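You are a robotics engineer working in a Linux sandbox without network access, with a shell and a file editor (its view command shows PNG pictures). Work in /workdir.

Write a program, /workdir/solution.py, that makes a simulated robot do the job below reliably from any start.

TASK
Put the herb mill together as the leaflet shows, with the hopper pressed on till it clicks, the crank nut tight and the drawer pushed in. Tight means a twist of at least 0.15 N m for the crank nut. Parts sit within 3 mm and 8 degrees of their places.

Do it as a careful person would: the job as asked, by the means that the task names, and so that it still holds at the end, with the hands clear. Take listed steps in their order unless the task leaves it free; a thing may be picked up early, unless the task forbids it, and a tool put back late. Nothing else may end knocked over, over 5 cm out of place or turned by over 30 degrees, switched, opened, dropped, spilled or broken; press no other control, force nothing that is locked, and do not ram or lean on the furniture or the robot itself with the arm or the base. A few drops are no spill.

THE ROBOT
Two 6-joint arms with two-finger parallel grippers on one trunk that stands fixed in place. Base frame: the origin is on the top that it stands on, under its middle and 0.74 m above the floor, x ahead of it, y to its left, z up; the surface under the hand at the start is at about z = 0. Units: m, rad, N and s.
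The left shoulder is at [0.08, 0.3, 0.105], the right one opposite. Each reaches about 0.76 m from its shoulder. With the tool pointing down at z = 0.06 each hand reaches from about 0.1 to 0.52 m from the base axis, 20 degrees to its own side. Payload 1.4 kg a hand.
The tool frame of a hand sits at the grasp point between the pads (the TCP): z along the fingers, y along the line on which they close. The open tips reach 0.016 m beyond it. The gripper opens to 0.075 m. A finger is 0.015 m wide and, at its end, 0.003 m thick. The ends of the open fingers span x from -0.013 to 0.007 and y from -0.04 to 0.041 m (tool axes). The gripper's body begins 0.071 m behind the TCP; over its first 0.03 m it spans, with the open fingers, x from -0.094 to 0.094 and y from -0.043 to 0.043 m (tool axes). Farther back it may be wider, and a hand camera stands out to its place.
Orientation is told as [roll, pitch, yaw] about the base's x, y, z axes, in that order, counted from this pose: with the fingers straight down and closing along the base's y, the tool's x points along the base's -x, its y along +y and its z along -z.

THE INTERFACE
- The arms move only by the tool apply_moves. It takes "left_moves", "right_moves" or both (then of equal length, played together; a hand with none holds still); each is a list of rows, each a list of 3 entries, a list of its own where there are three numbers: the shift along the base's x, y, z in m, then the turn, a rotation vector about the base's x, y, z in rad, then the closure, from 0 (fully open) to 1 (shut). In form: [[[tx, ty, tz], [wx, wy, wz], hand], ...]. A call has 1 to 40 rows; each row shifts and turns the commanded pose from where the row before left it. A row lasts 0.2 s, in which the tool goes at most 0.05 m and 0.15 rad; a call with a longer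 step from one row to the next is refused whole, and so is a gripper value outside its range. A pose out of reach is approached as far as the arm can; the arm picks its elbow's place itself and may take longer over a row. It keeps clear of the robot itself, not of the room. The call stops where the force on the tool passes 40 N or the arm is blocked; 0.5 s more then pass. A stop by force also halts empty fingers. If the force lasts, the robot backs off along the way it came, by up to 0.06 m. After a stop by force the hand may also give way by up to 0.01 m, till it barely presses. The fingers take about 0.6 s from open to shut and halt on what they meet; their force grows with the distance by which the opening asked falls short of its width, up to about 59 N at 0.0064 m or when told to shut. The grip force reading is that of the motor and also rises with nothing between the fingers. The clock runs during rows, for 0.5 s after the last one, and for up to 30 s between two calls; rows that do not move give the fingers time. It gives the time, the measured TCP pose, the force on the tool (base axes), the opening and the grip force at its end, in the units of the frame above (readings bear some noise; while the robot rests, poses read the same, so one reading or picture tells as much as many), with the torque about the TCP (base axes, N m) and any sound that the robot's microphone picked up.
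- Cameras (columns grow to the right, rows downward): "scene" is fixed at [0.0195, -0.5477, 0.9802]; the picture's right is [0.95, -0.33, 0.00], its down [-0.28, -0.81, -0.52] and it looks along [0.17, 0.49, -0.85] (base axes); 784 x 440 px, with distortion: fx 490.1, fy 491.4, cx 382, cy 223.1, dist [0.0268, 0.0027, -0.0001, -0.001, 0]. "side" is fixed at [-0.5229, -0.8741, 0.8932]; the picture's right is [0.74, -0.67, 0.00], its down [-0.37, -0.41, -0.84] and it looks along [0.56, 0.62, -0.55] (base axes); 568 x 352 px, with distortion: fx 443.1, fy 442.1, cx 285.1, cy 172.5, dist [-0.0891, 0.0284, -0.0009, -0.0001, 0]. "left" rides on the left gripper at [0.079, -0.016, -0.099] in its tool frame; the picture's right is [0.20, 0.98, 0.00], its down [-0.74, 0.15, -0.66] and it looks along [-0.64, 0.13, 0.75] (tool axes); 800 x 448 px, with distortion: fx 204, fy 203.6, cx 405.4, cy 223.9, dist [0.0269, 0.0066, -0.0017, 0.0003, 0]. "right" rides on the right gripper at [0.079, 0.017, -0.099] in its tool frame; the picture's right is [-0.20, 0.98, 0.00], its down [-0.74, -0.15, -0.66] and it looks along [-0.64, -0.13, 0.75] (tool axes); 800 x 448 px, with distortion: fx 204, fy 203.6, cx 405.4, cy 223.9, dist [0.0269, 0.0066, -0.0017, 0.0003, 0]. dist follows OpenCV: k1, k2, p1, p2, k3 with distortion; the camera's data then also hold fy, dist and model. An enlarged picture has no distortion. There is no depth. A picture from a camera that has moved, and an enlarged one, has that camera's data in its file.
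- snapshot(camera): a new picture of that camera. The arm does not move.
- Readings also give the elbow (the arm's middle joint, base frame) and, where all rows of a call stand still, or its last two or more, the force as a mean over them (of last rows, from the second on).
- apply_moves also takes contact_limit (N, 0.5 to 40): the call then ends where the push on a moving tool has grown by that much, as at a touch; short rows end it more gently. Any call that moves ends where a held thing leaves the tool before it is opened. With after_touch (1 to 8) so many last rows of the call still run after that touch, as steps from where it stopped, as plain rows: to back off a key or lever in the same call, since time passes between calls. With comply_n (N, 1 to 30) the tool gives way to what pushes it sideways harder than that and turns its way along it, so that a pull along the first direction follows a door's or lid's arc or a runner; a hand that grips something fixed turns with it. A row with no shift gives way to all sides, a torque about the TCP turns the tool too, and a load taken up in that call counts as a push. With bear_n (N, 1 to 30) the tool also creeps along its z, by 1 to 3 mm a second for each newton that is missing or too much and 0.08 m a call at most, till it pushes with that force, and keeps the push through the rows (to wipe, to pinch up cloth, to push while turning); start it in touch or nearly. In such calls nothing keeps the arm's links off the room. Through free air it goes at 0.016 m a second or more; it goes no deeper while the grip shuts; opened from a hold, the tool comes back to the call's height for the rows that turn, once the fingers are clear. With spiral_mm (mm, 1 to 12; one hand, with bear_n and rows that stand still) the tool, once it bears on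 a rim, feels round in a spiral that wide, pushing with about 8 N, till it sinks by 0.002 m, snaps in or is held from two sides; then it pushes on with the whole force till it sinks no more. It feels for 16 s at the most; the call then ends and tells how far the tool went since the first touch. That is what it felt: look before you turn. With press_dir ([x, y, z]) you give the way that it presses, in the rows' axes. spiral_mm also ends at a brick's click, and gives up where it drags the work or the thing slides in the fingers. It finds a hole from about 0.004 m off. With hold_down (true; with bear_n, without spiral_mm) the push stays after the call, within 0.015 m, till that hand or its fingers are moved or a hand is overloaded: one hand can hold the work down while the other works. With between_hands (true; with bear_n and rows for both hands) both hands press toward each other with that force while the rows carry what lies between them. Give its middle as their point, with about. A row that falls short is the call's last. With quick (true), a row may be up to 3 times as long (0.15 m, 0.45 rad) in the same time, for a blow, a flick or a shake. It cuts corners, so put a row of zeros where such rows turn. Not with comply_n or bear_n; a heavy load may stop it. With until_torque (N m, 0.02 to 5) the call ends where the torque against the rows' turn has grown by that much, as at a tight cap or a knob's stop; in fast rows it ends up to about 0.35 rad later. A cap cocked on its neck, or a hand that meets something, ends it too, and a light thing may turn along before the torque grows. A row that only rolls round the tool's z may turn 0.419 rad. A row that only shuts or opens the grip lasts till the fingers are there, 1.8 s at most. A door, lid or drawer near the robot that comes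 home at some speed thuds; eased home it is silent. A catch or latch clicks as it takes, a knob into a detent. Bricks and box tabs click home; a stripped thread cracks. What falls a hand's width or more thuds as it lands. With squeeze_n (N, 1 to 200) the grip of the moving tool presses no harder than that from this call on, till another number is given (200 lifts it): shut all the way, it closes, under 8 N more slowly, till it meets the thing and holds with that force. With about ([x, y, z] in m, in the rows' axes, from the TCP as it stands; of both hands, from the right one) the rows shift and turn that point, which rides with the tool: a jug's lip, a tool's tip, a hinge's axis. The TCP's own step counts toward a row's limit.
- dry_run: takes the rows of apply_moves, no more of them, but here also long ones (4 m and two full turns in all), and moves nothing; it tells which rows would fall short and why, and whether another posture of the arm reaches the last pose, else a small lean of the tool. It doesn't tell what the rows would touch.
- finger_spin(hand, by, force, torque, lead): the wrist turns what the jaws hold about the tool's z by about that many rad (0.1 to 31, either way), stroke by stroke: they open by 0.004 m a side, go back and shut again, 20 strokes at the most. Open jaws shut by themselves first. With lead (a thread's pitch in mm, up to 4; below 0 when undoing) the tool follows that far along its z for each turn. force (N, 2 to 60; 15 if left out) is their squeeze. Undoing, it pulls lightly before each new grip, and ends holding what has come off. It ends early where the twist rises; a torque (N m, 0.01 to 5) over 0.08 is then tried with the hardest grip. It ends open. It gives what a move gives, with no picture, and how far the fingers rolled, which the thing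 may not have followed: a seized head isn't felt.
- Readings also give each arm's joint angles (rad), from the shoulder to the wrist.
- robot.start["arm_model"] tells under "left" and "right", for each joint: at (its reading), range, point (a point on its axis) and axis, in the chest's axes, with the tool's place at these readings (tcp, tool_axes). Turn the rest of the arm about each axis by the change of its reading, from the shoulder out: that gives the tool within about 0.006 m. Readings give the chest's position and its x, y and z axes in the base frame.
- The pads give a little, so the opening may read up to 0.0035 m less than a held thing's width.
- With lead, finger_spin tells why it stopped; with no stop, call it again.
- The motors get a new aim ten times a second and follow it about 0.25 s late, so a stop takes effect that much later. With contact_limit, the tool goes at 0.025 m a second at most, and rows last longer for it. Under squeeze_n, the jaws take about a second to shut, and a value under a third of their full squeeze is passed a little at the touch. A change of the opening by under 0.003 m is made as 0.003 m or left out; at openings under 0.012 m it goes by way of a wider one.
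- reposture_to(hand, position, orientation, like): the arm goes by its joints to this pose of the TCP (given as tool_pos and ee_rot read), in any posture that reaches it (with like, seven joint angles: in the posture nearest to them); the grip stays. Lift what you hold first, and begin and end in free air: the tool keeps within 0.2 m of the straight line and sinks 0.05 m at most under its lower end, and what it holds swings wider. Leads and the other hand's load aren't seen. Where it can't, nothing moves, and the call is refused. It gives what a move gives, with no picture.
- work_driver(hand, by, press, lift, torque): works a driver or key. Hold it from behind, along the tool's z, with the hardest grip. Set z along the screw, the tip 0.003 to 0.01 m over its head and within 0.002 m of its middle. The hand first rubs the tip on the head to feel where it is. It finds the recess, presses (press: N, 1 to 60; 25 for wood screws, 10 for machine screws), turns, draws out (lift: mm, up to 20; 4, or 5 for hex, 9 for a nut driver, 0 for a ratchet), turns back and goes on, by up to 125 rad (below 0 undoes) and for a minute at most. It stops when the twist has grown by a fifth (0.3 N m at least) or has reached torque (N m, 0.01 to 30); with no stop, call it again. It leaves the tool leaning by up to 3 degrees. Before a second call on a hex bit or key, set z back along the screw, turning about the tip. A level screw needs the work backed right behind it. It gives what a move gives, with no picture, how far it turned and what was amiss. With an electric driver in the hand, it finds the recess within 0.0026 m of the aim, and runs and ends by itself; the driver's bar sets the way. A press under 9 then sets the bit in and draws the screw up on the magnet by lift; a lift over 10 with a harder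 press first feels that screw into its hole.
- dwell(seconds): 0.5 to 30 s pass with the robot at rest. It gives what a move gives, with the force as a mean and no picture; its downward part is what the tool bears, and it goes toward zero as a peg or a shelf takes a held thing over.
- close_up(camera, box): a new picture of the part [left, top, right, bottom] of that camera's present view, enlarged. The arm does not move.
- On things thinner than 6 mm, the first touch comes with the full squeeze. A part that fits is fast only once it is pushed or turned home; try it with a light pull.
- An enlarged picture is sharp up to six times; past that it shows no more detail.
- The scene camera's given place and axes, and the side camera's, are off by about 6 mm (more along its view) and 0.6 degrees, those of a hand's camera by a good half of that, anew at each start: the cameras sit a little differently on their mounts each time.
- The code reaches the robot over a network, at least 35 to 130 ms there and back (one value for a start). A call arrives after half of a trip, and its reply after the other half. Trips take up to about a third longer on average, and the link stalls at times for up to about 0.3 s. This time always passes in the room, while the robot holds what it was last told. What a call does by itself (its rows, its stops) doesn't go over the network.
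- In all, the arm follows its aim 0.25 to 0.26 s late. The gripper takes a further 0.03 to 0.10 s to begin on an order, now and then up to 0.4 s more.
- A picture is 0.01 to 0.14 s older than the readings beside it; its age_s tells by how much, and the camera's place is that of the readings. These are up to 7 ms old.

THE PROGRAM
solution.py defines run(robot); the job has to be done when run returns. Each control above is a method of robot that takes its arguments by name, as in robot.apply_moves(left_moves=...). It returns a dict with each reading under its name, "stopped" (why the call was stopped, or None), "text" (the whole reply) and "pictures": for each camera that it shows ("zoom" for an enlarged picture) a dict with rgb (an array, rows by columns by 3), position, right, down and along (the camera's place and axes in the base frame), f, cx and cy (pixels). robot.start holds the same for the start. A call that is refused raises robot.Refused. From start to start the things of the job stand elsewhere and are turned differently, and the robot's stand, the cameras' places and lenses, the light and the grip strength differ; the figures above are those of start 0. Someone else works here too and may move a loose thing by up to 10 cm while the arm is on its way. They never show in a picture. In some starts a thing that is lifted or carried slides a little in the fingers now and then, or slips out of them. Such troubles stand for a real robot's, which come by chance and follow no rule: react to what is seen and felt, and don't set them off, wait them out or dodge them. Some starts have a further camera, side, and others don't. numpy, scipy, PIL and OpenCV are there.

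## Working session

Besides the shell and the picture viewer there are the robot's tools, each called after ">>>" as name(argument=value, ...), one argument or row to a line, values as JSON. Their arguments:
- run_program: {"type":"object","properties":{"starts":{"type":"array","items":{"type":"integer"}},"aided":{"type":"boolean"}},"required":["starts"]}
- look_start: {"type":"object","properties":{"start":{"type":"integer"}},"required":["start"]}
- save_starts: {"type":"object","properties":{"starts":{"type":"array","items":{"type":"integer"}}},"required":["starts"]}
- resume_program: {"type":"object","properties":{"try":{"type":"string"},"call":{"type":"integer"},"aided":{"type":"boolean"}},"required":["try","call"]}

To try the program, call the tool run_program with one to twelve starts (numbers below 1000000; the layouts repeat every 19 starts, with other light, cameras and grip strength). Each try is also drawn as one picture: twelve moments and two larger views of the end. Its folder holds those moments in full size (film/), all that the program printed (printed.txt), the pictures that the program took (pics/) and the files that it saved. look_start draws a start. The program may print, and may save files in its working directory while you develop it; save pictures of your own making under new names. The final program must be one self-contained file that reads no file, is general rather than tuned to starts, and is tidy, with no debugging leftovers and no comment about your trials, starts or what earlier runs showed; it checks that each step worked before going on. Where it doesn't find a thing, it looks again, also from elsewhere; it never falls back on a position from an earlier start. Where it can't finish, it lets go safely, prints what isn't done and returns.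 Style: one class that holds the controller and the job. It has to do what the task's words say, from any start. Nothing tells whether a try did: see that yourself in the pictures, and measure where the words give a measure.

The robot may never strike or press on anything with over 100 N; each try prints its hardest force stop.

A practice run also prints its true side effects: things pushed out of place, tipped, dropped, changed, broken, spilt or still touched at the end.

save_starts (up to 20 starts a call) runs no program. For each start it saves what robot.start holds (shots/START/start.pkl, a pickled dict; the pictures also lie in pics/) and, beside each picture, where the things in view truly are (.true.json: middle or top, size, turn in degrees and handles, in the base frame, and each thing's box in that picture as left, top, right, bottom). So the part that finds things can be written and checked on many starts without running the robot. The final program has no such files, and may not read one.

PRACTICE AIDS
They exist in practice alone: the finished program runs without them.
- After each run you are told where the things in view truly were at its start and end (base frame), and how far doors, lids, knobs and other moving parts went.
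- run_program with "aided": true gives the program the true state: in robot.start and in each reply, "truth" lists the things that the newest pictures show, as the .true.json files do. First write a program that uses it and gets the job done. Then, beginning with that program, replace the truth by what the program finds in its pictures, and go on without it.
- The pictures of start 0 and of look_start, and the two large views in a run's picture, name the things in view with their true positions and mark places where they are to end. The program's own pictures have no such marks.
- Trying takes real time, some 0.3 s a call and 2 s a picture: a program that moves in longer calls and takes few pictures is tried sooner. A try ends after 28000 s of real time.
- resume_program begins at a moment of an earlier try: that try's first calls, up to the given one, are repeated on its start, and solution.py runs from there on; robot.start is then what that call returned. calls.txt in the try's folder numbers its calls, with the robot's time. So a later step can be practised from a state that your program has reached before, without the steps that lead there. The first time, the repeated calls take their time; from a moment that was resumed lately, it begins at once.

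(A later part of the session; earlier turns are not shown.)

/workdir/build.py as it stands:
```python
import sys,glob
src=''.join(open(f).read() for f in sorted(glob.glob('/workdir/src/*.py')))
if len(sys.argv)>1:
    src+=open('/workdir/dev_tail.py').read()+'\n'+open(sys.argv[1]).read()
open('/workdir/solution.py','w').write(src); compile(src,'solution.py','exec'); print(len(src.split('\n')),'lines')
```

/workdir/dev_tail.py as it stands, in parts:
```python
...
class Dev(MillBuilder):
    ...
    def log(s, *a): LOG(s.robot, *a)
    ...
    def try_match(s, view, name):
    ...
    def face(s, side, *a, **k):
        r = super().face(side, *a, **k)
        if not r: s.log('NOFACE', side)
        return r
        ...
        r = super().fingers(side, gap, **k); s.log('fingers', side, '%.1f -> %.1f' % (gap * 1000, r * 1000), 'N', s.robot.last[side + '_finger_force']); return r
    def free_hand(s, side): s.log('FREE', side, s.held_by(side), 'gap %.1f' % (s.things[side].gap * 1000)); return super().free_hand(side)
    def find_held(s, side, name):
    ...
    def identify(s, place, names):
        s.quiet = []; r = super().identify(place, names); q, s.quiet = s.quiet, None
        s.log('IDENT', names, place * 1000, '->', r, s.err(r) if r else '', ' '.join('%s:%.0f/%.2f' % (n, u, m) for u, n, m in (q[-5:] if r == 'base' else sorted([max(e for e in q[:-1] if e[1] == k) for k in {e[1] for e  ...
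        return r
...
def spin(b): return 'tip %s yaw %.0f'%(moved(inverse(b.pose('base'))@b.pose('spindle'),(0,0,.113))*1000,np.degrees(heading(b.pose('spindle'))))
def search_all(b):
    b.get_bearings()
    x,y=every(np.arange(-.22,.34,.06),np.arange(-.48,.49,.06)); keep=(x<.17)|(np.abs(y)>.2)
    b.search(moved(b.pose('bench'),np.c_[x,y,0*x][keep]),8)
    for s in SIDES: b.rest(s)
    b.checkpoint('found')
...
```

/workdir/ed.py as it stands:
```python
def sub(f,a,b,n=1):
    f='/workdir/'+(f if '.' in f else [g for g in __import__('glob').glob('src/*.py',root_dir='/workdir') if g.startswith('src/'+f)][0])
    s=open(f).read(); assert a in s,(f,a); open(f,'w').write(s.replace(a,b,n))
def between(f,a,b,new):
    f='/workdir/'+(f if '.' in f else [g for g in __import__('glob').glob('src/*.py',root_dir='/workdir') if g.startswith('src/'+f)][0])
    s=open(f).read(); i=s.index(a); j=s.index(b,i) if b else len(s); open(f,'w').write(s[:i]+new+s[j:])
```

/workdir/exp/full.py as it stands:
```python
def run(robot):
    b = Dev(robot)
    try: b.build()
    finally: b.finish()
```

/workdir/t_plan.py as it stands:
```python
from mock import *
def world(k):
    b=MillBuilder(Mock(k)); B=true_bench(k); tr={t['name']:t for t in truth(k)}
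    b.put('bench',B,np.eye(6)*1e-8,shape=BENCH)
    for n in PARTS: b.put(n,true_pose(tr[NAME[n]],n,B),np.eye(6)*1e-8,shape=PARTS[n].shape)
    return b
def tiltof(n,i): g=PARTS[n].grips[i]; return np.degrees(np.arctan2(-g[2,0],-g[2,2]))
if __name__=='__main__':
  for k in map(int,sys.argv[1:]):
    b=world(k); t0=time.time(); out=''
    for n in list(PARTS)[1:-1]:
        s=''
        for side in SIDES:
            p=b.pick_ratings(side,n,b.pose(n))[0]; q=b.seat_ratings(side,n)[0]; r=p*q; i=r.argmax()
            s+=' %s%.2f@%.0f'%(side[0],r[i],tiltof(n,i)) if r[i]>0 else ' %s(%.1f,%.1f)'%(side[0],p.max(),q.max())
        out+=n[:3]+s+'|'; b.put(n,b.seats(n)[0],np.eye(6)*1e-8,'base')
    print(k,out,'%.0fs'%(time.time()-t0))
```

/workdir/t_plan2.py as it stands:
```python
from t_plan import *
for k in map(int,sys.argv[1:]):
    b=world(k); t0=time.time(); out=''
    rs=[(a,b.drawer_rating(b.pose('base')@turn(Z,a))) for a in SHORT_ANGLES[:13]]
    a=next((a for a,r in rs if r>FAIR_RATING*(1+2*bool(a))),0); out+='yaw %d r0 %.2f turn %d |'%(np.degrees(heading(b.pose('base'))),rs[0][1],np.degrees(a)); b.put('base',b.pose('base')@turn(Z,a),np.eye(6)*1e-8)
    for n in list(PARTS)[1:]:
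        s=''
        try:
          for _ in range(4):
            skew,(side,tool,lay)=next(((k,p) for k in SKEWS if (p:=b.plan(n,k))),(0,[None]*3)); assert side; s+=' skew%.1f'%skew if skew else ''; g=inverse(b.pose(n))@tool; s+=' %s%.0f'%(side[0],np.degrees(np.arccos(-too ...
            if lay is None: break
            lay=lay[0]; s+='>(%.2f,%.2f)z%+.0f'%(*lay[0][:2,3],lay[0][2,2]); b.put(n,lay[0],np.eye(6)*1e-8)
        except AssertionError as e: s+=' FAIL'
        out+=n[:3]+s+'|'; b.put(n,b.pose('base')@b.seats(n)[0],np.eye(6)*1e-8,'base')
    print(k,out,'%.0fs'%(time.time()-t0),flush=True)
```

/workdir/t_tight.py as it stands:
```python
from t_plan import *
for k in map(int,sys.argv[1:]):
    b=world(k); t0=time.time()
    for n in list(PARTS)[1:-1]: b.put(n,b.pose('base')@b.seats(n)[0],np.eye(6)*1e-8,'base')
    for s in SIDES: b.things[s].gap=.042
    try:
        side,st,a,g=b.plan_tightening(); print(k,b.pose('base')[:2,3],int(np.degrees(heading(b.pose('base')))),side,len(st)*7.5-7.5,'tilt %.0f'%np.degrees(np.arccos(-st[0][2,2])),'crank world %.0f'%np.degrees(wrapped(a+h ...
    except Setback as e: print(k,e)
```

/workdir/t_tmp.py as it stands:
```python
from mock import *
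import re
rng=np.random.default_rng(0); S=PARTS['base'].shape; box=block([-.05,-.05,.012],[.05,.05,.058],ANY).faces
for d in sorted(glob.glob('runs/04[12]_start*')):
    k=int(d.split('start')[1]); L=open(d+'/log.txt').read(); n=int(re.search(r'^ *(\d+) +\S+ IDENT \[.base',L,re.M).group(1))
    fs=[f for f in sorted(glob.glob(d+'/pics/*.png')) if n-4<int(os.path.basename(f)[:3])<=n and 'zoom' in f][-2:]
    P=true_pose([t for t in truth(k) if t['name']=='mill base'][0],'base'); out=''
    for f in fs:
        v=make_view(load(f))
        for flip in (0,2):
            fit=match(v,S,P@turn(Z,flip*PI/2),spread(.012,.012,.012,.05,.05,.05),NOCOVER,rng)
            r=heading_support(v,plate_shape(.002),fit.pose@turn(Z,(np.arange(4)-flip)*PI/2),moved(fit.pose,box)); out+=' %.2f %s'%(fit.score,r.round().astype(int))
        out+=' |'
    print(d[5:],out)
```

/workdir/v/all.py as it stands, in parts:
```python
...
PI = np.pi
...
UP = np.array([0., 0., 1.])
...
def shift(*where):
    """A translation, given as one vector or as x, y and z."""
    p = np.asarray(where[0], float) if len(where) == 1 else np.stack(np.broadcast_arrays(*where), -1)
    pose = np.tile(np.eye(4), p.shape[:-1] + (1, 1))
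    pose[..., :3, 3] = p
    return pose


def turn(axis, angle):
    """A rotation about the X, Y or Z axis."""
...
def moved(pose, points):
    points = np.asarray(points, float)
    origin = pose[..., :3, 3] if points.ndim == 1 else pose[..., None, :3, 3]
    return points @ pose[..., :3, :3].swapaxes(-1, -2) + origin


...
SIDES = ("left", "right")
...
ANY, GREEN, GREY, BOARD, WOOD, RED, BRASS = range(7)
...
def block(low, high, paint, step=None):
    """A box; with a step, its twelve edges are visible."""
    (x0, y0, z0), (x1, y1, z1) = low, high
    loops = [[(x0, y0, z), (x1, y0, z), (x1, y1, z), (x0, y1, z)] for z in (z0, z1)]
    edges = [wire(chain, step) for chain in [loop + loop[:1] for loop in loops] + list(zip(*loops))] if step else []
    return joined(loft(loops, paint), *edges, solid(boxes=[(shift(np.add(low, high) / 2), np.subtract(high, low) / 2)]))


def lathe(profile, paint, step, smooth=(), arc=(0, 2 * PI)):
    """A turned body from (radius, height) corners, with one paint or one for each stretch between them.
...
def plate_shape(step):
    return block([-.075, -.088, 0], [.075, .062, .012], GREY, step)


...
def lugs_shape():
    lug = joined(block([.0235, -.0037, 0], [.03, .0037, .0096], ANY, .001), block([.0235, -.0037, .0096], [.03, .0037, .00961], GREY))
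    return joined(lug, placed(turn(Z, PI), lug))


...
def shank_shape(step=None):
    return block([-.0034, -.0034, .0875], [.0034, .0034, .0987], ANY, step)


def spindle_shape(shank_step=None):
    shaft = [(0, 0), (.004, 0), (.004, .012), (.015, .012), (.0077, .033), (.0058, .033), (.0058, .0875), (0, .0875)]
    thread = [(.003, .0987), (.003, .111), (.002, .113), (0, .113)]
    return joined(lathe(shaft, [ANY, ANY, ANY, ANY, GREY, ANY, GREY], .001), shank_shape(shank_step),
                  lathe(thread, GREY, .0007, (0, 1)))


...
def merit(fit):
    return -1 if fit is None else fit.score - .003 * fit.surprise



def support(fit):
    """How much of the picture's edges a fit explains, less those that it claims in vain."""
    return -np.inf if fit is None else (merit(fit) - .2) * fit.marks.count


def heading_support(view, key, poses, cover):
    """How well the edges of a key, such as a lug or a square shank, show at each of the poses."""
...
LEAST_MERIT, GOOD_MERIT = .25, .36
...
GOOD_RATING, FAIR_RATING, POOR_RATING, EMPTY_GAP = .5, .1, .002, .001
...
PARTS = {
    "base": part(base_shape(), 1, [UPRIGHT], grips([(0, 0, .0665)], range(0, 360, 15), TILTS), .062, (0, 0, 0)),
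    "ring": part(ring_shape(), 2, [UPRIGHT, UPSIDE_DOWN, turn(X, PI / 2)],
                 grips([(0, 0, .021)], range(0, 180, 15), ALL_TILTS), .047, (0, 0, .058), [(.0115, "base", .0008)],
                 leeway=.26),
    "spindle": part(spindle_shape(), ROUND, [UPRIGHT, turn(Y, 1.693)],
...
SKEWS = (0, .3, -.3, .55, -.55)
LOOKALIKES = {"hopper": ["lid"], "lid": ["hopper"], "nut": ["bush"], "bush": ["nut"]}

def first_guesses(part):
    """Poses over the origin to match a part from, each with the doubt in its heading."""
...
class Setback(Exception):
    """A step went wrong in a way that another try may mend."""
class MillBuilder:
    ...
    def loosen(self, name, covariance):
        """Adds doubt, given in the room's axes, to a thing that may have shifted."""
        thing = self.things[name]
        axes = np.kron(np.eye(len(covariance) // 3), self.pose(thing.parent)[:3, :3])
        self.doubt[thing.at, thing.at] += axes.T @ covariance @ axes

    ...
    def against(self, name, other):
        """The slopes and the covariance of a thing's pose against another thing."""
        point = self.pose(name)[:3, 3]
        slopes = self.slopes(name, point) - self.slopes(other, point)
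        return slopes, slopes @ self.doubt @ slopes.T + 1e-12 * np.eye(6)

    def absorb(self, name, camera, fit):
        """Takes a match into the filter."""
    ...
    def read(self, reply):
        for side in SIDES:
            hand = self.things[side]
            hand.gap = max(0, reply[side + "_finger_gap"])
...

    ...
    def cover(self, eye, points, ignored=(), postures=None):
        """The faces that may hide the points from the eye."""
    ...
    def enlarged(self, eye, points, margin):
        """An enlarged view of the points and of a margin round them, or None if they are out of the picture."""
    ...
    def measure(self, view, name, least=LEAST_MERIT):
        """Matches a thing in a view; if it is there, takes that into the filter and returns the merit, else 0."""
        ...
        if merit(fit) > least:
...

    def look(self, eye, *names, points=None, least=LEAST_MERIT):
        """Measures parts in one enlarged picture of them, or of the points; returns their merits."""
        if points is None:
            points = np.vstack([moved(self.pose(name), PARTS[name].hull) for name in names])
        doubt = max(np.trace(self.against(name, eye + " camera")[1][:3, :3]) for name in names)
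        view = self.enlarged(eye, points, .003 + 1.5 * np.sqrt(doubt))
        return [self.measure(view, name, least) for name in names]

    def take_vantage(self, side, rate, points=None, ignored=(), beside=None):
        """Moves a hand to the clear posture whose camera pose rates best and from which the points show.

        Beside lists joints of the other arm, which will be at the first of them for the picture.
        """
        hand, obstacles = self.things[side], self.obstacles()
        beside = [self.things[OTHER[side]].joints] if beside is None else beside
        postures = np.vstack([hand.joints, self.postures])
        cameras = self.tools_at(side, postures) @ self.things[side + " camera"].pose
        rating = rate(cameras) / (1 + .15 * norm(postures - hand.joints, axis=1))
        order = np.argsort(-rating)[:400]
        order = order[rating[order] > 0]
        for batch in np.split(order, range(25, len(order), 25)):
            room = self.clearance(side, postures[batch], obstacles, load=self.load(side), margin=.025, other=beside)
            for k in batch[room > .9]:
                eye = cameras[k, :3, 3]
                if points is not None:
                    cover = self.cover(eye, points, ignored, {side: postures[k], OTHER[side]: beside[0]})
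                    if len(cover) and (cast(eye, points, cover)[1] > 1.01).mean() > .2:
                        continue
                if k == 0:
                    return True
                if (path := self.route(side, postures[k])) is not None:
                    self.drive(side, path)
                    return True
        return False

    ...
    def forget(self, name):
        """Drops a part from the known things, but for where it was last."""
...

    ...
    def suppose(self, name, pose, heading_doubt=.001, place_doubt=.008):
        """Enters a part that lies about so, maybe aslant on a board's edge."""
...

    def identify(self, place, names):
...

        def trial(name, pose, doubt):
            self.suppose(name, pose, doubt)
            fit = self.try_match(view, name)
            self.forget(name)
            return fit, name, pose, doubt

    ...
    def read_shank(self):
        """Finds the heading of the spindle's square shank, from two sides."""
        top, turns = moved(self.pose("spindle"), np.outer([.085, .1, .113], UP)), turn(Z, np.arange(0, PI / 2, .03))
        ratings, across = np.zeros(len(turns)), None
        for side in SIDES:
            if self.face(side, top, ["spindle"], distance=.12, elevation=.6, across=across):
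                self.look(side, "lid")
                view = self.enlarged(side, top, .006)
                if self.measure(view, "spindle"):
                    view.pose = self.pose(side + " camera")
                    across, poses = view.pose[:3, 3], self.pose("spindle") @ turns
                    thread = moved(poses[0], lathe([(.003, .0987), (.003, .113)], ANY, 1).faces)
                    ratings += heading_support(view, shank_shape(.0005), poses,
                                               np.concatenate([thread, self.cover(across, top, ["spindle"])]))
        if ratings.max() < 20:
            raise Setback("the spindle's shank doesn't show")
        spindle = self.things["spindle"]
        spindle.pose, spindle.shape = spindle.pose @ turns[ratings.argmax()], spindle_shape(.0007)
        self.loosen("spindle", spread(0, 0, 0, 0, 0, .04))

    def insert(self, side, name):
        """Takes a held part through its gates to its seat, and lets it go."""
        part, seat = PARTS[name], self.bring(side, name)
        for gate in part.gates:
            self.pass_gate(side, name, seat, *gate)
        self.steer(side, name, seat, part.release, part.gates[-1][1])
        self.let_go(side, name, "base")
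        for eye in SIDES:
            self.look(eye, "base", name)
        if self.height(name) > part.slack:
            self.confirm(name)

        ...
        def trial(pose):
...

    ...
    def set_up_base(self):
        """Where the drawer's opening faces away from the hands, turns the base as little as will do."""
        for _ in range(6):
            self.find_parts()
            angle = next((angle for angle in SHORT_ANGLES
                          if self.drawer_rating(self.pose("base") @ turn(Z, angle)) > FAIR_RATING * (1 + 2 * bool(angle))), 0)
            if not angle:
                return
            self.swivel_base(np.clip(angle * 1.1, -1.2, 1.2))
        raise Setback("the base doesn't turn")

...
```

```bash
cd /workdir; python3 - <<'E'
s=open('t_tmp.py').read()
i=s.index("    fs=[f"); j=s.index("\n",i)
s=s[:i]+"    fs=sorted(glob.glob(d+'/pics/*.png')); i=max(i for i,f in enumerate(fs) if 'scene' in f); fs=fs[i+1:i+3]"+s[j:]
open('t_tmp.py','w').write(s)
E
python3 t_tmp.py
```

```text
041_start1  0.48 [116 -55 -10 -55] 0.41 [ 72 -56 -11 -55] | 0.44 [114 -43  59 -38] 0.42 [108 -43  58 -40] |
041_start16  0.46 [ 96 -39  31 -56] 0.43 [ 85 -40  30 -55] | 0.43 [ 64 -58   9 -62] 0.43 [ 58 -58  10 -62] |
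041_start18  0.44 [104 -36  20 -41] 0.42 [ 84 -36  18 -41] | 0.35 [ 84 -61   6 -39] 0.36 [ 35 -60   2 -39] |
041_start2  0.50 [ 22 -31  12 -13] 0.49 [ 22 -32  12 -13] | 0.40 [ 37 -27 -21 -37] 0.39 [ 12 -27 -16 -39] |
041_start3  0.51 [122 -34  16 -36] 0.50 [ 80 -38  23 -40] | 0.48 [ 96 -41  55 -40] 0.42 [ 95 -40  56 -40] |
041_start8  0.44 [ 86 -40   3 -52] 0.43 [ 40 -39 -10 -51] | 0.42 [ 93 -44   3 -58] 0.39 [ 72 -43   0 -58] |
042_start1  0.49 [114 -57 -10 -56] 0.41 [ 77 -56  -7 -55] | 0.44 [109 -43  54 -40] 0.42 [106 -43  54 -40] |
042_start16  0.44 [ 88 -58  24 -47] 0.43 [ 86 -58  23 -46] | 0.36 [ 53 -55  -2 -59] 0.33 [ 49 -55  -7 -59] |
042_start17  0.53 [102 -44  37 -49] 0.51 [100 -44  39 -49] | 0.41 [ 12 -27 -19 -39] 0.41 [  4 -27 -20 -39] |
042_start18  0.43 [100 -35  18 -40] 0.42 [ 83 -35  18 -41] | 0.38 [ 91 -64  25 -55] 0.37 [ 88 -64  24 -55] |
042_start2  0.50 [117 -39  23 -29] 0.48 [114 -39  21 -28] | 0.47 [ 72 -55  14 -59] 0.46 [ 75 -55  16 -59] |
```

```bash
cd /workdir; python3 - <<'E'
from ed import *
sub('e','LOOKALIKES =','''# What tells a part's heading: its key, the body that may hide the key, and the turns to try.
KEYS = {"base": (plate_shape(.002), block([-.05, -.05, .012], [.05, .05, .058], ANY), turn(Z, np.arange(4) * PI / 2)),
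        "ring": (lugs_shape(), lathe([(0, 0), (.0232, 0), (.0232, .024), (0, .024)], ANY, 1), turn(Z, np.arange(0, PI, .04))),
        "spindle": (shank_shape(.0005), lathe([(.003, .0987), (.003, .113)], ANY, 1), turn(Z, np.arange(0, PI / 2, .03)))}
LOOKALIKES =''')
between('h','    def look(self','    def take_vantage','''    def framed(self, eye, *names, points=None):
        """One enlarged view of the parts, or of the points, with a margin for the doubt in their places."""
        if points is None:
            points = np.vstack([moved(self.pose(name), PARTS[name].hull) for name in names])
        doubt = max(np.trace(self.against(name, eye + " camera")[1][:3, :3]) for name in names)
        return self.enlarged(eye, points, .003 + 1.5 * np.sqrt(doubt))

    def look(self, eye, *names, points=None, least=LEAST_MERIT):
        """Measures parts in one enlarged picture; returns their merits."""
        view = self.framed(eye, *names, points=points)
        return [self.measure(view, name, least) for name in names]

    def key_support(self, view, name):
        """How well a part's key shows in a view at each of the turns to try."""
        key, body, turns = KEYS[name]
        view.pose, pose = self.pose(view.eye + " camera"), self.pose(name)
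        others = self.cover(view.pose[:3, 3], moved(pose, np.vstack([key.points, body.points])), [name])
        return heading_support(view, key, pose @ turns, np.concatenate([moved(pose, body.faces), others]))

    def turn_to_key(self, name, ratings):
        axis = np.r_[0, 0, 0, self.pose(name)[:3, Z]]
        self.things[name].pose = self.things[name].pose @ KEYS[name][-1][ratings.argmax()]
        self.loosen(name, np.outer(axis, axis) * .04 ** 2)

''')
between('h','\n        def trial(name, pose, doubt)','    def search','''        trials = []
        for name in names:
            for pose, doubt in first_guesses(PARTS[name]):
                self.suppose(name, shift(place) @ pose, doubt)
                trials.append((self.try_match(view, name), name, shift(place) @ pose, doubt))
            self.forget(name)
        fit, name, pose, doubt = max(trials, key=lambda trial: support(trial[0]))
        if merit(fit) < LEAST_MERIT:
            return None
        self.suppose(name, pose, doubt)
        self.absorb(name, side + " camera", fit)
        keyed = name in ("base", "ring")
        ratings = self.key_support(view, name) if keyed else None
        if self.face(side, points, [name], across=view.pose[:3, 3]) and self.measure(view := self.framed(side, name), name):
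            if keyed:
                self.turn_to_key(name, ratings + self.key_support(view, name))
                self.measure(view, name)
            return name
        self.forget(name)
        return None

''')
between('i','        top, turns = moved(self.pose("spindle")','    def insert','''        top, ratings, across = moved(self.pose("spindle"), np.outer([.085, .1, .113], UP)), 0, None
        for side in SIDES:
            if self.face(side, top, ["spindle"], distance=.12, elevation=.6, across=across):
                self.look(side, "lid")
                if self.measure(view := self.enlarged(side, top, .006), "spindle"):
                    ratings, across = ratings + self.key_support(view, "spindle"), view.pose[:3, 3]
        if np.max(ratings) < 20:
            raise Setback("the spindle's shank doesn't show")
        self.turn_to_key("spindle", ratings)
        self.things["spindle"].shape = spindle_shape(.0007)

''')
sub('k','> FAIR_RATING * (1 + 2 * bool(angle))), 0)','> GOOD_RATING), 0)')
sub('k','np.clip(angle * 1.1, -1.2, 1.2)','np.clip(angle + .25 * np.sign(angle), -1.2, 1.2)')
sub('t_plan2.py','r>FAIR_RATING*(1+2*bool(a))','r>GOOD_RATING')
sub('dev_tail.py',"for u, n, m in (q[-5:] if r == 'base' else sorted([max(e for e in q[:-1] if e[1] == k) for k in {e[1] for e in q[:-1]}], reverse=True)[:3] + q[-1:])))","for u, n, m in sorted([max(e for e in q[:-1] if e[1] == k) for k in {e[1] for e in q[:-1]}], reverse=True)[:3] + q[-1:]))")
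sub('dev_tail.py','    def free_hand','''    def turn_to_key(s, name, ratings):
        s.log('KEY', name, ratings.round() if name == 'base' else 'best %.0f at %d of %d, median %.0f' % (ratings.max(), ratings.argmax(), len(ratings), np.median(ratings))); return super().turn_to_key(name, ratings)
    def free_hand''')
E
(python3 t_plan2.py 0 1 2 3 4 5 6 7 8 9 > /tmp/a.txt 2>&1 &) ; python3 t_plan2.py 10 11 12 13 14 15 16 17 18 > /tmp/b.txt 2>&1; sleep 12; cat /tmp/a.txt /tmp/b.txt; python3 t_tight.py 0 3 10 2>&1 | tail -4
```

```text
0 yaw -59 r0 0.89 turn 0 |rin l15|spi r30|hop r30|bus l38|lid r30|cra l30|nut r30|dra l0>(0.16,-0.05)z+1 r8| 4s
1 yaw -107 r0 0.92 turn 0 |rin r15|spi l38|hop r45|bus r38|lid r17|cra r23>(0.19,-0.09)z+1 r30|nut r23|dra r30| 3s
2 yaw 36 r0 0.89 turn 0 |rin l15|spi l15|hop l30|bus r15>(0.16,0.01)z+0 r30|lid l23|cra r30|nut r30|dra l12>(0.26,-0.16)z+1 r30| 5s
3 yaw 2 r0 0.89 turn 0 |rin l15|spi l15|hop l30|bus l38|lid l29|cra l23|nut l38|dra l12>(0.26,-0.06)z+1 r30| 3s
4 yaw -22 r0 0.89 turn 0 |rin l11|spi r23|hop l38|bus r38|lid r30|cra r30|nut r30|dra l30| 3s
5 yaw 94 r0 0.80 turn 0 |rin l15|spi l23|hop l28|bus r30>(0.25,-0.17)z+0 r23|lid r30|cra r23>(0.09,-0.11)z+1 r30|nut l30|dra l15| 17s
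6 yaw -114 r0 0.89 turn 0 |rin l15|spi l23|hop l28|bus r38|lid r30|cra r30|nut r30|dra r45| 3s
7 yaw 52 r0 0.88 turn 0 |rin l15|spi r30|hop l30|bus r23|lid r21|cra r11|nut r30|dra l0>(0.17,0.04)z+1 r30| 3s
8 yaw 127 r0 0.89 turn 0 |rin l15|spi r23|hop l30|bus r30|lid l23|cra r30|nut r30|dra l8| 3s
9 yaw 159 r0 0.89 turn 0 |rin l8|spi l15|hop l30|bus l38|lid r45|cra l30|nut l23|dra l8>(0.28,-0.07)z+1 l30| 3s
10 yaw -165 r0 0.89 turn 0 |rin r15|spi skew0.6 l37|hop l38|bus r38|lid r23|cra r23|nut r23|dra l8| 3s
11 yaw -91 r0 0.90 turn 0 |rin l15|spi l23|hop l38|bus r38|lid l30|cra r38|nut r30|dra l30| 3s
12 yaw -18 r0 0.89 turn 0 |rin l15|spi l15|hop l30|bus r38>(0.31,-0.24)z+0 r30|lid r30|cra l30|nut l38|dra l22| 14s
13 yaw -88 r0 0.87 turn 0 |rin l8|spi l15|hop l30|bus l38|lid l23|cra r15>(0.25,0.08)z+1 l23|nut l23|dra l8| 3s
14 yaw 61 r0 0.85 turn 0 |rin l23|spi l38>(0.12,0.06)z-0 r30|hop l30|bus r38|lid r34|cra r30>(0.11,0.03)z+1 r38|nut r30|dra r24| 5s
15 yaw 146 r0 0.89 turn 0 |rin l3|spi l15|hop l30|bus l38|lid l23|cra r30|nut r30|dra l8| 3s
16 yaw 74 r0 0.00 turn -45 |rin l15|spi l15|hop l30|bus r38|lid r38|cra r38|nut r38|dra l8| 2s
17 yaw 77 r0 0.00 turn 45 |rin l15|spi l23|hop l30|bus r38|lid l30|cra r32|nut l30|dra l15| 2s
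18 yaw 103 r0 0.00 turn 29 |rin l15|spi l15|hop l30|bus l38|lid l30|cra r38|nut l38|dra l8| 2s
0 [ 0.3673 -0.0185] -59 right 105.0 tilt 60 crank world 30 grip [-0.35 -0.61 -0.71] 0.8s
3 [0.3875 0.217 ] 2 right 75.0 tilt 60 crank world 62 grip [-0.35 -0.61 -0.71] 0.5s
10 [ 0.3134 -0.1256] -165 right 112.5 tilt 60 crank world 15 grip [-0.4  -0.69 -0.61] 0.8s
```

```bash
cd /workdir; python3 build.py exp/full.py
```

```text
2234 lines
```

>>> run_program(
  starts=[38,39,40,41,43,48,52,54],
  aided=true,
)

```text
start 38: the program ran to its end; ended at 481 s after 285 calls; force stops 0; side effects: none; picture: runs/043_start38/film.png
truly, at the start (base frame, m): mill base middle [0.356, -0.025, 0.035], turned -60.0 degrees; ring burr middle [0.2, 0.041, 0.012], turned -126.0 degrees; burr spindle middle [0.13, 0.167, 0.056], turned 5.0 degrees; bearing bush middle [0.327, -0.212, 0.018], turned -63.0 degrees; hopper lid middle [0.378, -0.376, 0.019], turned 75.0 degrees; mill crank middle [0.145, -0.132, 0.017], turned 58.0 degrees; mill drawer middle [0.37, 0.364, 0.027], turned 150.0 degrees; mill hopper middle [0.253, 0.221, 0.038], turned -71.0 degrees; crank nut middle [0.293, -0.415, 0.015], turned -161.0 degrees; parts board middle [0.316, 0.277, 0.009], turned -90.0 degrees; parts board middle [0.318, -0.303, 0.004], turned -90.0 degrees; leaflet middle [0.578, -0.012, 0.133], turned -90.0 degrees
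truly, at the end (base frame, m): mill base middle [0.356, -0.025, 0.035], turned -60.0 degrees; ring burr middle [0.366, -0.019, 0.07], turned -61.0 degrees; burr spindle middle [0.367, -0.019, 0.106], turned -26.0 degrees; bearing bush middle [0.327, -0.212, 0.018], turned -63.0 degrees; hopper lid middle [0.378, -0.376, 0.019], turned 75.0 degrees; mill crank middle [0.145, -0.132, 0.017], turned 58.0 degrees; mill drawer middle [0.37, 0.364, 0.027], turned 150.0 degrees; mill hopper middle [0.367, -0.019, 0.089], turned -107.0 degrees; crank nut middle [0.293, -0.415, 0.015], turned -161.0 degrees; parts board middle [0.318, -0.303, 0.004], turned -90.0 degrees; parts board middle [0.316, 0.277, 0.009], turned -90.0 degrees
Trying to press the hopper on: the hopper doesn't click.
Trying to press the hopper on: the hopper doesn't click.
Trying to press the hopper on: the hopper doesn't click.
Trying to press the hopper on: something is in the right arm's way.
Trying to press the hopper on: something is in the right arm's way.
Trying to press the hopper on: something is in the right arm's way.
Not done: press the hopper on, fit the bush, fit the lid, fit the crank, fit the nut, tighten the nut, fit the drawer, push the drawer in.

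start 39: the program ran to its end; ended at 1125 s after 746 calls; force stops 0; side effects: none; picture: runs/043_start39/film.png
truly, at the start (base frame, m): mill base middle [0.361, -0.128, 0.035], turned -107.0 degrees; ring burr middle [0.187, -0.072, 0.012], turned -111.0 degrees; burr spindle middle [0.379, 0.343, 0.056], turned 61.0 degrees; bearing bush middle [0.631, -0.447, 0.01], turned -152.0 degrees; hopper lid middle [0.423, -0.573, 0.016], turned 68.0 degrees; mill crank middle [0.162, -0.45, 0.025], turned -38.0 degrees; mill drawer middle [0.225, 0.197, 0.027], turned -87.0 degrees; mill hopper middle [0.421, 0.204, 0.038], turned 13.0 degrees; crank nut middle [0.436, -0.288, 0.015], turned -97.0 degrees; parts board middle [0.335, 0.175, 0.009], turned -91.0 degrees; parts board middle [0.325, -0.405, 0.004], turned -91.0 degrees; leaflet middle [0.592, -0.12, 0.133], turned -91.0 degrees
truly, at the end (base frame, m): mill base middle [0.361, -0.128, 0.035], turned -107.0 degrees; ring burr middle [0.372, -0.132, 0.07], turned -107.0 degrees; burr spindle middle [0.372, -0.133, 0.107], turned -119.0 degrees; hopper lid middle [0.372, -0.132, 0.123], turned 146.0 degrees; mill crank middle [0.358, -0.17, 0.152], turned -111.0 degrees; mill drawer middle [0.353, -0.125, 0.031], turned -107.0 degrees; mill hopper middle [0.373, -0.132, 0.088], turned -11.0 degrees; crank nut middle [0.372, -0.134, 0.155], turned 174.0 degrees; parts board middle [0.325, -0.405, 0.004], turned -91.0 degrees; parts board middle [0.335, 0.175, 0.009], turned -91.0 degrees; leaflet middle [0.592, -0.12, 0.133], turned -91.0 degrees
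Trying to press the hopper on: the hopper isn't where it was.
Trying to fit the crank: something is in the left arm's way.
The mill is put together.

start 40: the program ran to its end; ended at 1023 s after 774 calls; force stops 0; side effects: none; picture: runs/043_start40/film.png
truly, at the start (base frame, m): mill base middle [0.346, 0.087, 0.035], turned 36.0 degrees; ring burr middle [0.457, 0.361, 0.02], turned -65.0 degrees; burr spindle middle [0.359, 0.298, 0.064], turned 156.0 degrees; bearing bush middle [0.401, -0.38, 0.012], turned 175.0 degrees; hopper lid middle [0.397, -0.098, 0.019], turned -113.0 degrees; mill crank middle [0.225, -0.311, 0.025], turned -104.0 degrees; mill drawer middle [0.178, 0.382, 0.026], turned -1.0 degrees; mill hopper middle [0.441, 0.484, 0.038], turned 123.0 degrees; crank nut middle [0.473, -0.237, 0.015], turned 134.0 degrees; parts board middle [0.35, 0.372, 0.009], turned -91.0 degrees; parts board middle [0.344, -0.208, 0.004], turned -91.0 degrees; leaflet middle [0.608, 0.079, 0.133], turned -91.0 degrees; washing tub middle [0.296, -0.685, 0.03], turned -90.0 degrees; tea towel middle [0.279, -0.704, 0.028], its own corners [[0.287, -0.605, 0.009], [0.387, -0.648, 0.005], [0.343, -0.704, 0.035], [0.163, -0.696, 0.005]], 17% lying open
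truly, at the end (base frame, m): mill base middle [0.346, 0.087, 0.035], turned 36.0 degrees; ring burr middle [0.339, 0.097, 0.07], turned -143.0 degrees; burr spindle middle [0.34, 0.096, 0.107], turned -138.0 degrees; bearing bush middle [0.34, 0.096, 0.106], turned 17.0 degrees; hopper lid middle [0.34, 0.096, 0.123], turned -93.0 degrees; mill crank middle [0.367, 0.066, 0.15], turned -48.0 degrees; mill drawer middle [0.178, 0.382, 0.026], turned -1.0 degrees; mill hopper middle [0.339, 0.097, 0.088], turned 66.0 degrees; crank nut middle [0.341, 0.095, 0.161], turned -157.0 degrees; parts board middle [0.344, -0.208, 0.004], turned -91.0 degrees; parts board middle [0.35, 0.372, 0.009], turned -91.0 degrees; leaflet middle [0.608, 0.079, 0.133], turned -91.0 degrees
Trying to fit the spindle: the spindle won't go in.
Trying to fit the spindle: the spindle isn't well in the hand.
Trying to tighten the nut: something is in the right arm's way.
Trying to tighten the nut: something is in the right arm's way.
Trying to tighten the nut: something is in the right arm's way.
Trying to tighten the nut: something is in the right arm's way.
Trying to tighten the nut: something is in the right arm's way.
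Trying to tighten the nut: something is in the right arm's way.
Not done: tighten the nut, fit the drawer, push the drawer in.

start 41: the program ran to its end; ended at 1190 s after 803 calls; force stops 0; side effects: none; picture: runs/043_start41/film.png
truly, at the start (base frame, m): mill base middle [0.388, 0.204, 0.035], turned 2.0 degrees; ring burr middle [0.184, 0.342, 0.02], turned -145.0 degrees; burr spindle middle [0.36, 0.403, 0.064], turned -171.0 degrees; bearing bush middle [0.356, 0.054, 0.018], turned 158.0 degrees; hopper lid middle [0.187, 0.057, 0.016], turned -12.0 degrees; mill crank middle [0.387, -0.077, 0.025], turned -8.0 degrees; mill drawer middle [0.482, 0.488, 0.027], turned 101.0 degrees; mill hopper middle [0.451, 0.609, 0.038], turned 73.0 degrees; crank nut middle [0.494, -0.122, 0.015], turned -37.0 degrees; parts board middle [0.314, 0.494, 0.009], turned -87.0 degrees; parts board middle [0.345, -0.086, 0.004], turned -87.0 degrees; washing tub middle [0.296, -0.585, 0.03], turned -90.0 degrees; tea towel middle [0.279, -0.604, 0.028], its own corners [[0.287, -0.505, 0.009], [0.387, -0.548, 0.005], [0.343, -0.604, 0.035], [0.163, -0.596, 0.005]], 17% lying open
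truly, at the end (base frame, m): mill base middle [0.388, 0.204, 0.035], turned 2.0 degrees; ring burr middle [0.387, 0.215, 0.07], turned -178.0 degrees; burr spindle middle [0.388, 0.216, 0.107], turned 106.0 degrees; bearing bush middle [0.388, 0.216, 0.106], turned -171.0 degrees; hopper lid middle [0.388, 0.216, 0.123], turned 46.0 degrees; mill crank middle [0.399, 0.178, 0.15], turned -74.0 degrees; mill drawer middle [0.482, 0.488, 0.027], turned 101.0 degrees; mill hopper middle [0.387, 0.216, 0.088], turned 18.0 degrees; crank nut middle [0.388, 0.215, 0.161], turned -60.0 degrees; parts board middle [0.314, 0.494, 0.009], turned -87.0 degrees; parts board middle [0.345, -0.086, 0.004], turned -87.0 degrees; washing tub middle [0.296, -0.585, 0.03], turned -90.0 degrees; tea towel middle [0.279, -0.604, 0.028], its own corners [[0.287, -0.505, 0.009], [0.387, -0.548, 0.005], [0.343, -0.604, 0.035], [0.163, -0.596, 0.005]], 17% lying open; leaflet middle [0.591, 0.218, 0.133], turned -87.0 degrees
Trying to fit the ring: the ring won't go in.
Trying to fit the ring: the left arm was stopped in row 7 (left hand): the held thing left the tool; the commanded pose is now the measured one.
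Trying to press the hopper on: the hopper doesn't click.
Trying to press the hopper on: something is in the right arm's way.
Trying to fit the lid: the left arm was stopped in row 7 (left hand): the held thing left the tool; the commanded pose is now the measured one.
Trying to tighten the nut: something is in the right arm's way.
Trying to tighten the nut: something is in the right arm's way.
Trying to tighten the nut: something is in the right arm's way.
Trying to tighten the nut: something is in the right arm's way.
Trying to tighten the nut: something is in the right arm's way.
Trying to tighten the nut: something is in the right arm's way.
Not done: tighten the nut, fit the drawer, push the drawer in.

start 43: the program ran to its end; ended at 751 s after 348 calls; force stops 0; side effects: none; picture: runs/043_start43/film.png
truly, at the start (base frame, m): mill base middle [0.307, 0.004, 0.035], turned 94.0 degrees; ring burr middle [0.503, 0.291, 0.02], turned -15.0 degrees; burr spindle middle [0.376, 0.155, 0.064], turned -49.0 degrees; bearing bush middle [0.535, -0.29, 0.01], turned 85.0 degrees; hopper lid middle [0.359, -0.237, 0.019], turned 11.0 degrees; mill crank middle [0.215, -0.291, 0.025], turned -25.0 degrees; mill drawer middle [0.303, 0.323, 0.027], turned -157.0 degrees; mill hopper middle [0.562, 0.38, 0.036], turned 91.0 degrees; crank nut middle [0.194, -0.19, 0.015], turned -97.0 degrees; parts board middle [0.375, 0.285, 0.009], turned -94.0 degrees; parts board middle [0.332, -0.293, 0.004], turned -94.0 degrees; leaflet middle [0.614, -0.023, 0.133], turned -94.0 degrees
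truly, at the end (base frame, m): mill base middle [0.307, 0.004, 0.035], turned 94.0 degrees; ring burr middle [0.294, 0.004, 0.07], turned -86.0 degrees; burr spindle middle [0.376, 0.155, 0.064], turned -49.0 degrees; bearing bush middle [0.535, -0.29, 0.01], turned 85.0 degrees; hopper lid middle [0.359, -0.237, 0.019], turned 11.0 degrees; mill crank middle [0.215, -0.291, 0.025], turned -25.0 degrees; mill drawer middle [0.303, 0.323, 0.027], turned -157.0 degrees; mill hopper middle [0.562, 0.38, 0.036], turned 91.0 degrees; crank nut middle [0.194, -0.19, 0.015], turned -97.0 degrees; parts board middle [0.332, -0.293, 0.004], turned -94.0 degrees; parts board middle [0.375, 0.285, 0.009], turned -94.0 degrees
Trying to fit the ring: the left arm can't get there.
Trying to fit the ring: something is in the left arm's way.
Trying to fit the ring: something is in the left arm's way.
Trying to fit the ring: something is in the left arm's way.
Trying to fit the ring: something is in the left arm's way.
Trying to fit the ring: something is in the left arm's way.
Not done: fit the ring, fit the spindle, fit the hopper, press the hopper on, fit the bush, fit the lid, fit the crank, fit the nut, tighten the nut, fit the drawer, push the drawer in.

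start 48: the program ran to its end; ended at 535 s after 368 calls; force stops 0; side effects: none; picture: runs/043_start48/film.png
truly, at the start (base frame, m): mill base middle [0.31, -0.113, 0.035], turned -165.0 degrees; ring burr middle [0.345, 0.063, 0.02], turned -71.0 degrees; burr spindle middle [0.616, 0.122, 0.01], turned 127.0 degrees; bearing bush middle [0.4, -0.526, 0.018], turned -90.0 degrees; hopper lid middle [0.433, -0.289, 0.019], turned 138.0 degrees; mill crank middle [0.239, -0.392, 0.025], turned 12.0 degrees; mill drawer middle [0.244, 0.265, 0.027], turned -54.0 degrees; mill hopper middle [0.525, 0.264, 0.038], turned -168.0 degrees; crank nut middle [0.325, -0.278, 0.015], turned -38.0 degrees; parts board middle [0.376, 0.162, 0.009], turned -91.0 degrees; parts board middle [0.364, -0.418, 0.004], turned -91.0 degrees; leaflet middle [0.631, -0.133, 0.133], turned -91.0 degrees
truly, at the end (base frame, m): mill base middle [0.31, -0.113, 0.035], turned -165.0 degrees; ring burr middle [0.313, -0.125, 0.07], turned -164.0 degrees; burr spindle middle [0.313, -0.125, 0.106], turned -33.0 degrees; bearing bush middle [0.4, -0.526, 0.018], turned -90.0 degrees; hopper lid middle [0.433, -0.289, 0.019], turned 138.0 degrees; mill crank middle [0.239, -0.392, 0.025], turned 12.0 degrees; mill drawer middle [0.244, 0.265, 0.027], turned -54.0 degrees; mill hopper middle [0.313, -0.125, 0.089], turned 149.0 degrees; crank nut middle [0.325, -0.278, 0.015], turned -38.0 degrees; parts board middle [0.364, -0.418, 0.004], turned -91.0 degrees; parts board middle [0.376, 0.162, 0.009], turned -91.0 degrees; leaflet middle [0.631, -0.133, 0.133], turned -91.0 degrees
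Trying to press the hopper on: the hopper doesn't click.
Trying to press the hopper on: the hopper doesn't click.
Trying to press the hopper on: the hopper doesn't click.
Trying to press the hopper on: the hopper doesn't click.
Trying to press the hopper on: the hopper doesn't click.
Trying to press the hopper on: the hopper doesn't click.
Not done: press the hopper on, fit the bush, fit the lid, fit the crank, fit the nut, tighten the nut, fit the drawer, push the drawer in.

start 52: the program ran to its end; ended at 665 s after 385 calls; force stops 0; side effects: none; picture: runs/043_start52/film.png
truly, at the start (base frame, m): mill base middle [0.355, 0.085, 0.035], turned 61.0 degrees; ring burr middle [0.386, 0.301, 0.02], turned 145.0 degrees; burr spindle middle [0.588, 0.33, 0.01], turned -52.0 degrees; bearing bush middle [0.393, -0.289, 0.018], turned -111.0 degrees; hopper lid middle [0.385, -0.379, 0.017], turned 6.0 degrees; mill crank middle [0.182, -0.271, 0.025], turned -52.0 degrees; mill drawer middle [0.196, 0.175, 0.023], turned 5.0 degrees; mill hopper middle [0.398, 0.399, 0.038], turned -174.0 degrees; crank nut middle [0.298, -0.054, 0.007], turned -107.0 degrees; parts board middle [0.346, 0.358, 0.009], turned -90.0 degrees; parts board middle [0.346, -0.222, 0.004], turned -90.0 degrees; leaflet middle [0.607, 0.068, 0.133], turned -90.0 degrees; washing tub middle [0.296, -0.685, 0.03], turned -90.0 degrees; tea towel middle [0.279, -0.704, 0.028], its own corners [[0.287, -0.605, 0.009], [0.387, -0.648, 0.005], [0.343, -0.704, 0.035], [0.163, -0.696, 0.005]], 17% lying open
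truly, at the end (base frame, m): mill base middle [0.355, 0.085, 0.035], turned 61.0 degrees; ring burr middle [0.345, 0.092, 0.07], turned 61.0 degrees; burr spindle middle [0.345, 0.091, 0.106], turned -33.0 degrees; bearing bush middle [0.393, -0.289, 0.018], turned -111.0 degrees; hopper lid middle [0.385, -0.379, 0.017], turned 6.0 degrees; mill crank middle [0.182, -0.271, 0.025], turned -52.0 degrees; mill drawer middle [0.196, 0.175, 0.023], turned 5.0 degrees; mill hopper middle [0.345, 0.091, 0.089], turned 133.0 degrees; crank nut middle [0.298, -0.054, 0.007], turned -107.0 degrees; parts board middle [0.346, 0.358, 0.009], turned -90.0 degrees; parts board middle [0.346, -0.222, 0.004], turned -90.0 degrees
Trying to fit the hopper: the left arm can't get there.
Trying to fit the hopper: something is in the left arm's way.
Trying to fit the hopper: something is in the left arm's way.
Trying to fit the hopper: something is in the left arm's way.
Trying to fit the hopper: something is in the left arm's way.
Trying to fit the hopper: something is in the left arm's way.
Not done: fit the hopper, press the hopper on, fit the bush, fit the lid, fit the crank, fit the nut, tighten the nut, fit the drawer, push the drawer in.

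start 54: the program ran to its end; ended at 484 s after 296 calls; force stops 0; side effects: none; picture: runs/043_start54/film.png
truly, at the start (base frame, m): mill base middle [0.382, 0.106, 0.035], turned 74.0 degrees; ring burr middle [0.231, 0.238, 0.02], turned 67.0 degrees; burr spindle middle [0.455, 0.34, 0.064], turned -174.0 degrees; bearing bush middle [0.444, -0.216, 0.018], turned -111.0 degrees; hopper lid middle [0.216, -0.296, 0.019], turned 109.0 degrees; mill crank middle [0.396, -0.341, 0.025], turned 144.0 degrees; mill drawer middle [0.184, 0.401, 0.027], turned -86.0 degrees; mill hopper middle [0.41, 0.488, 0.038], turned -31.0 degrees; crank nut middle [0.469, -0.261, 0.015], turned -63.0 degrees; parts board middle [0.347, -0.21, 0.004], turned -89.0 degrees; parts board middle [0.341, 0.37, 0.009], turned -89.0 degrees; washing tub middle [0.296, -0.685, 0.03], turned -90.0 degrees; leaflet middle [0.605, 0.083, 0.133], turned -89.0 degrees; tea towel middle [0.279, -0.704, 0.028], its own corners [[0.287, -0.605, 0.009], [0.387, -0.648, 0.005], [0.343, -0.704, 0.035], [0.163, -0.696, 0.005]], 17% lying open
truly, at the end (base frame, m): mill base middle [0.376, 0.1, 0.035], turned 26.0 degrees; ring burr middle [0.371, 0.111, 0.07], turned 26.0 degrees; burr spindle middle [0.371, 0.111, 0.106], turned 150.0 degrees; bearing bush middle [0.444, -0.216, 0.018], turned -111.0 degrees; hopper lid middle [0.216, -0.296, 0.019], turned 109.0 degrees; mill crank middle [0.396, -0.341, 0.025], turned 144.0 degrees; mill drawer middle [0.184, 0.401, 0.027], turned -86.0 degrees; mill hopper middle [0.371, 0.111, 0.089], turned -87.0 degrees; crank nut middle [0.469, -0.261, 0.015], turned -63.0 degrees; parts board middle [0.341,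 0.37, 0.009], turned -89.0 degrees; parts board middle [0.347, -0.21, 0.004], turned -89.0 degrees
Trying to press the hopper on: the hopper doesn't click.
Trying to press the hopper on: the hopper doesn't click.
Trying to press the hopper on: something is in the left arm's way.
Trying to press the hopper on: the hopper doesn't click.
Trying to press the hopper on: something is in the left arm's way.
Trying to press the hopper on: something is in the left arm's way.
Not done: press the hopper on, fit the bush, fit the lid, fit the crank, fit the nut, tighten the nut, fit the drawer, push the drawer in.
```

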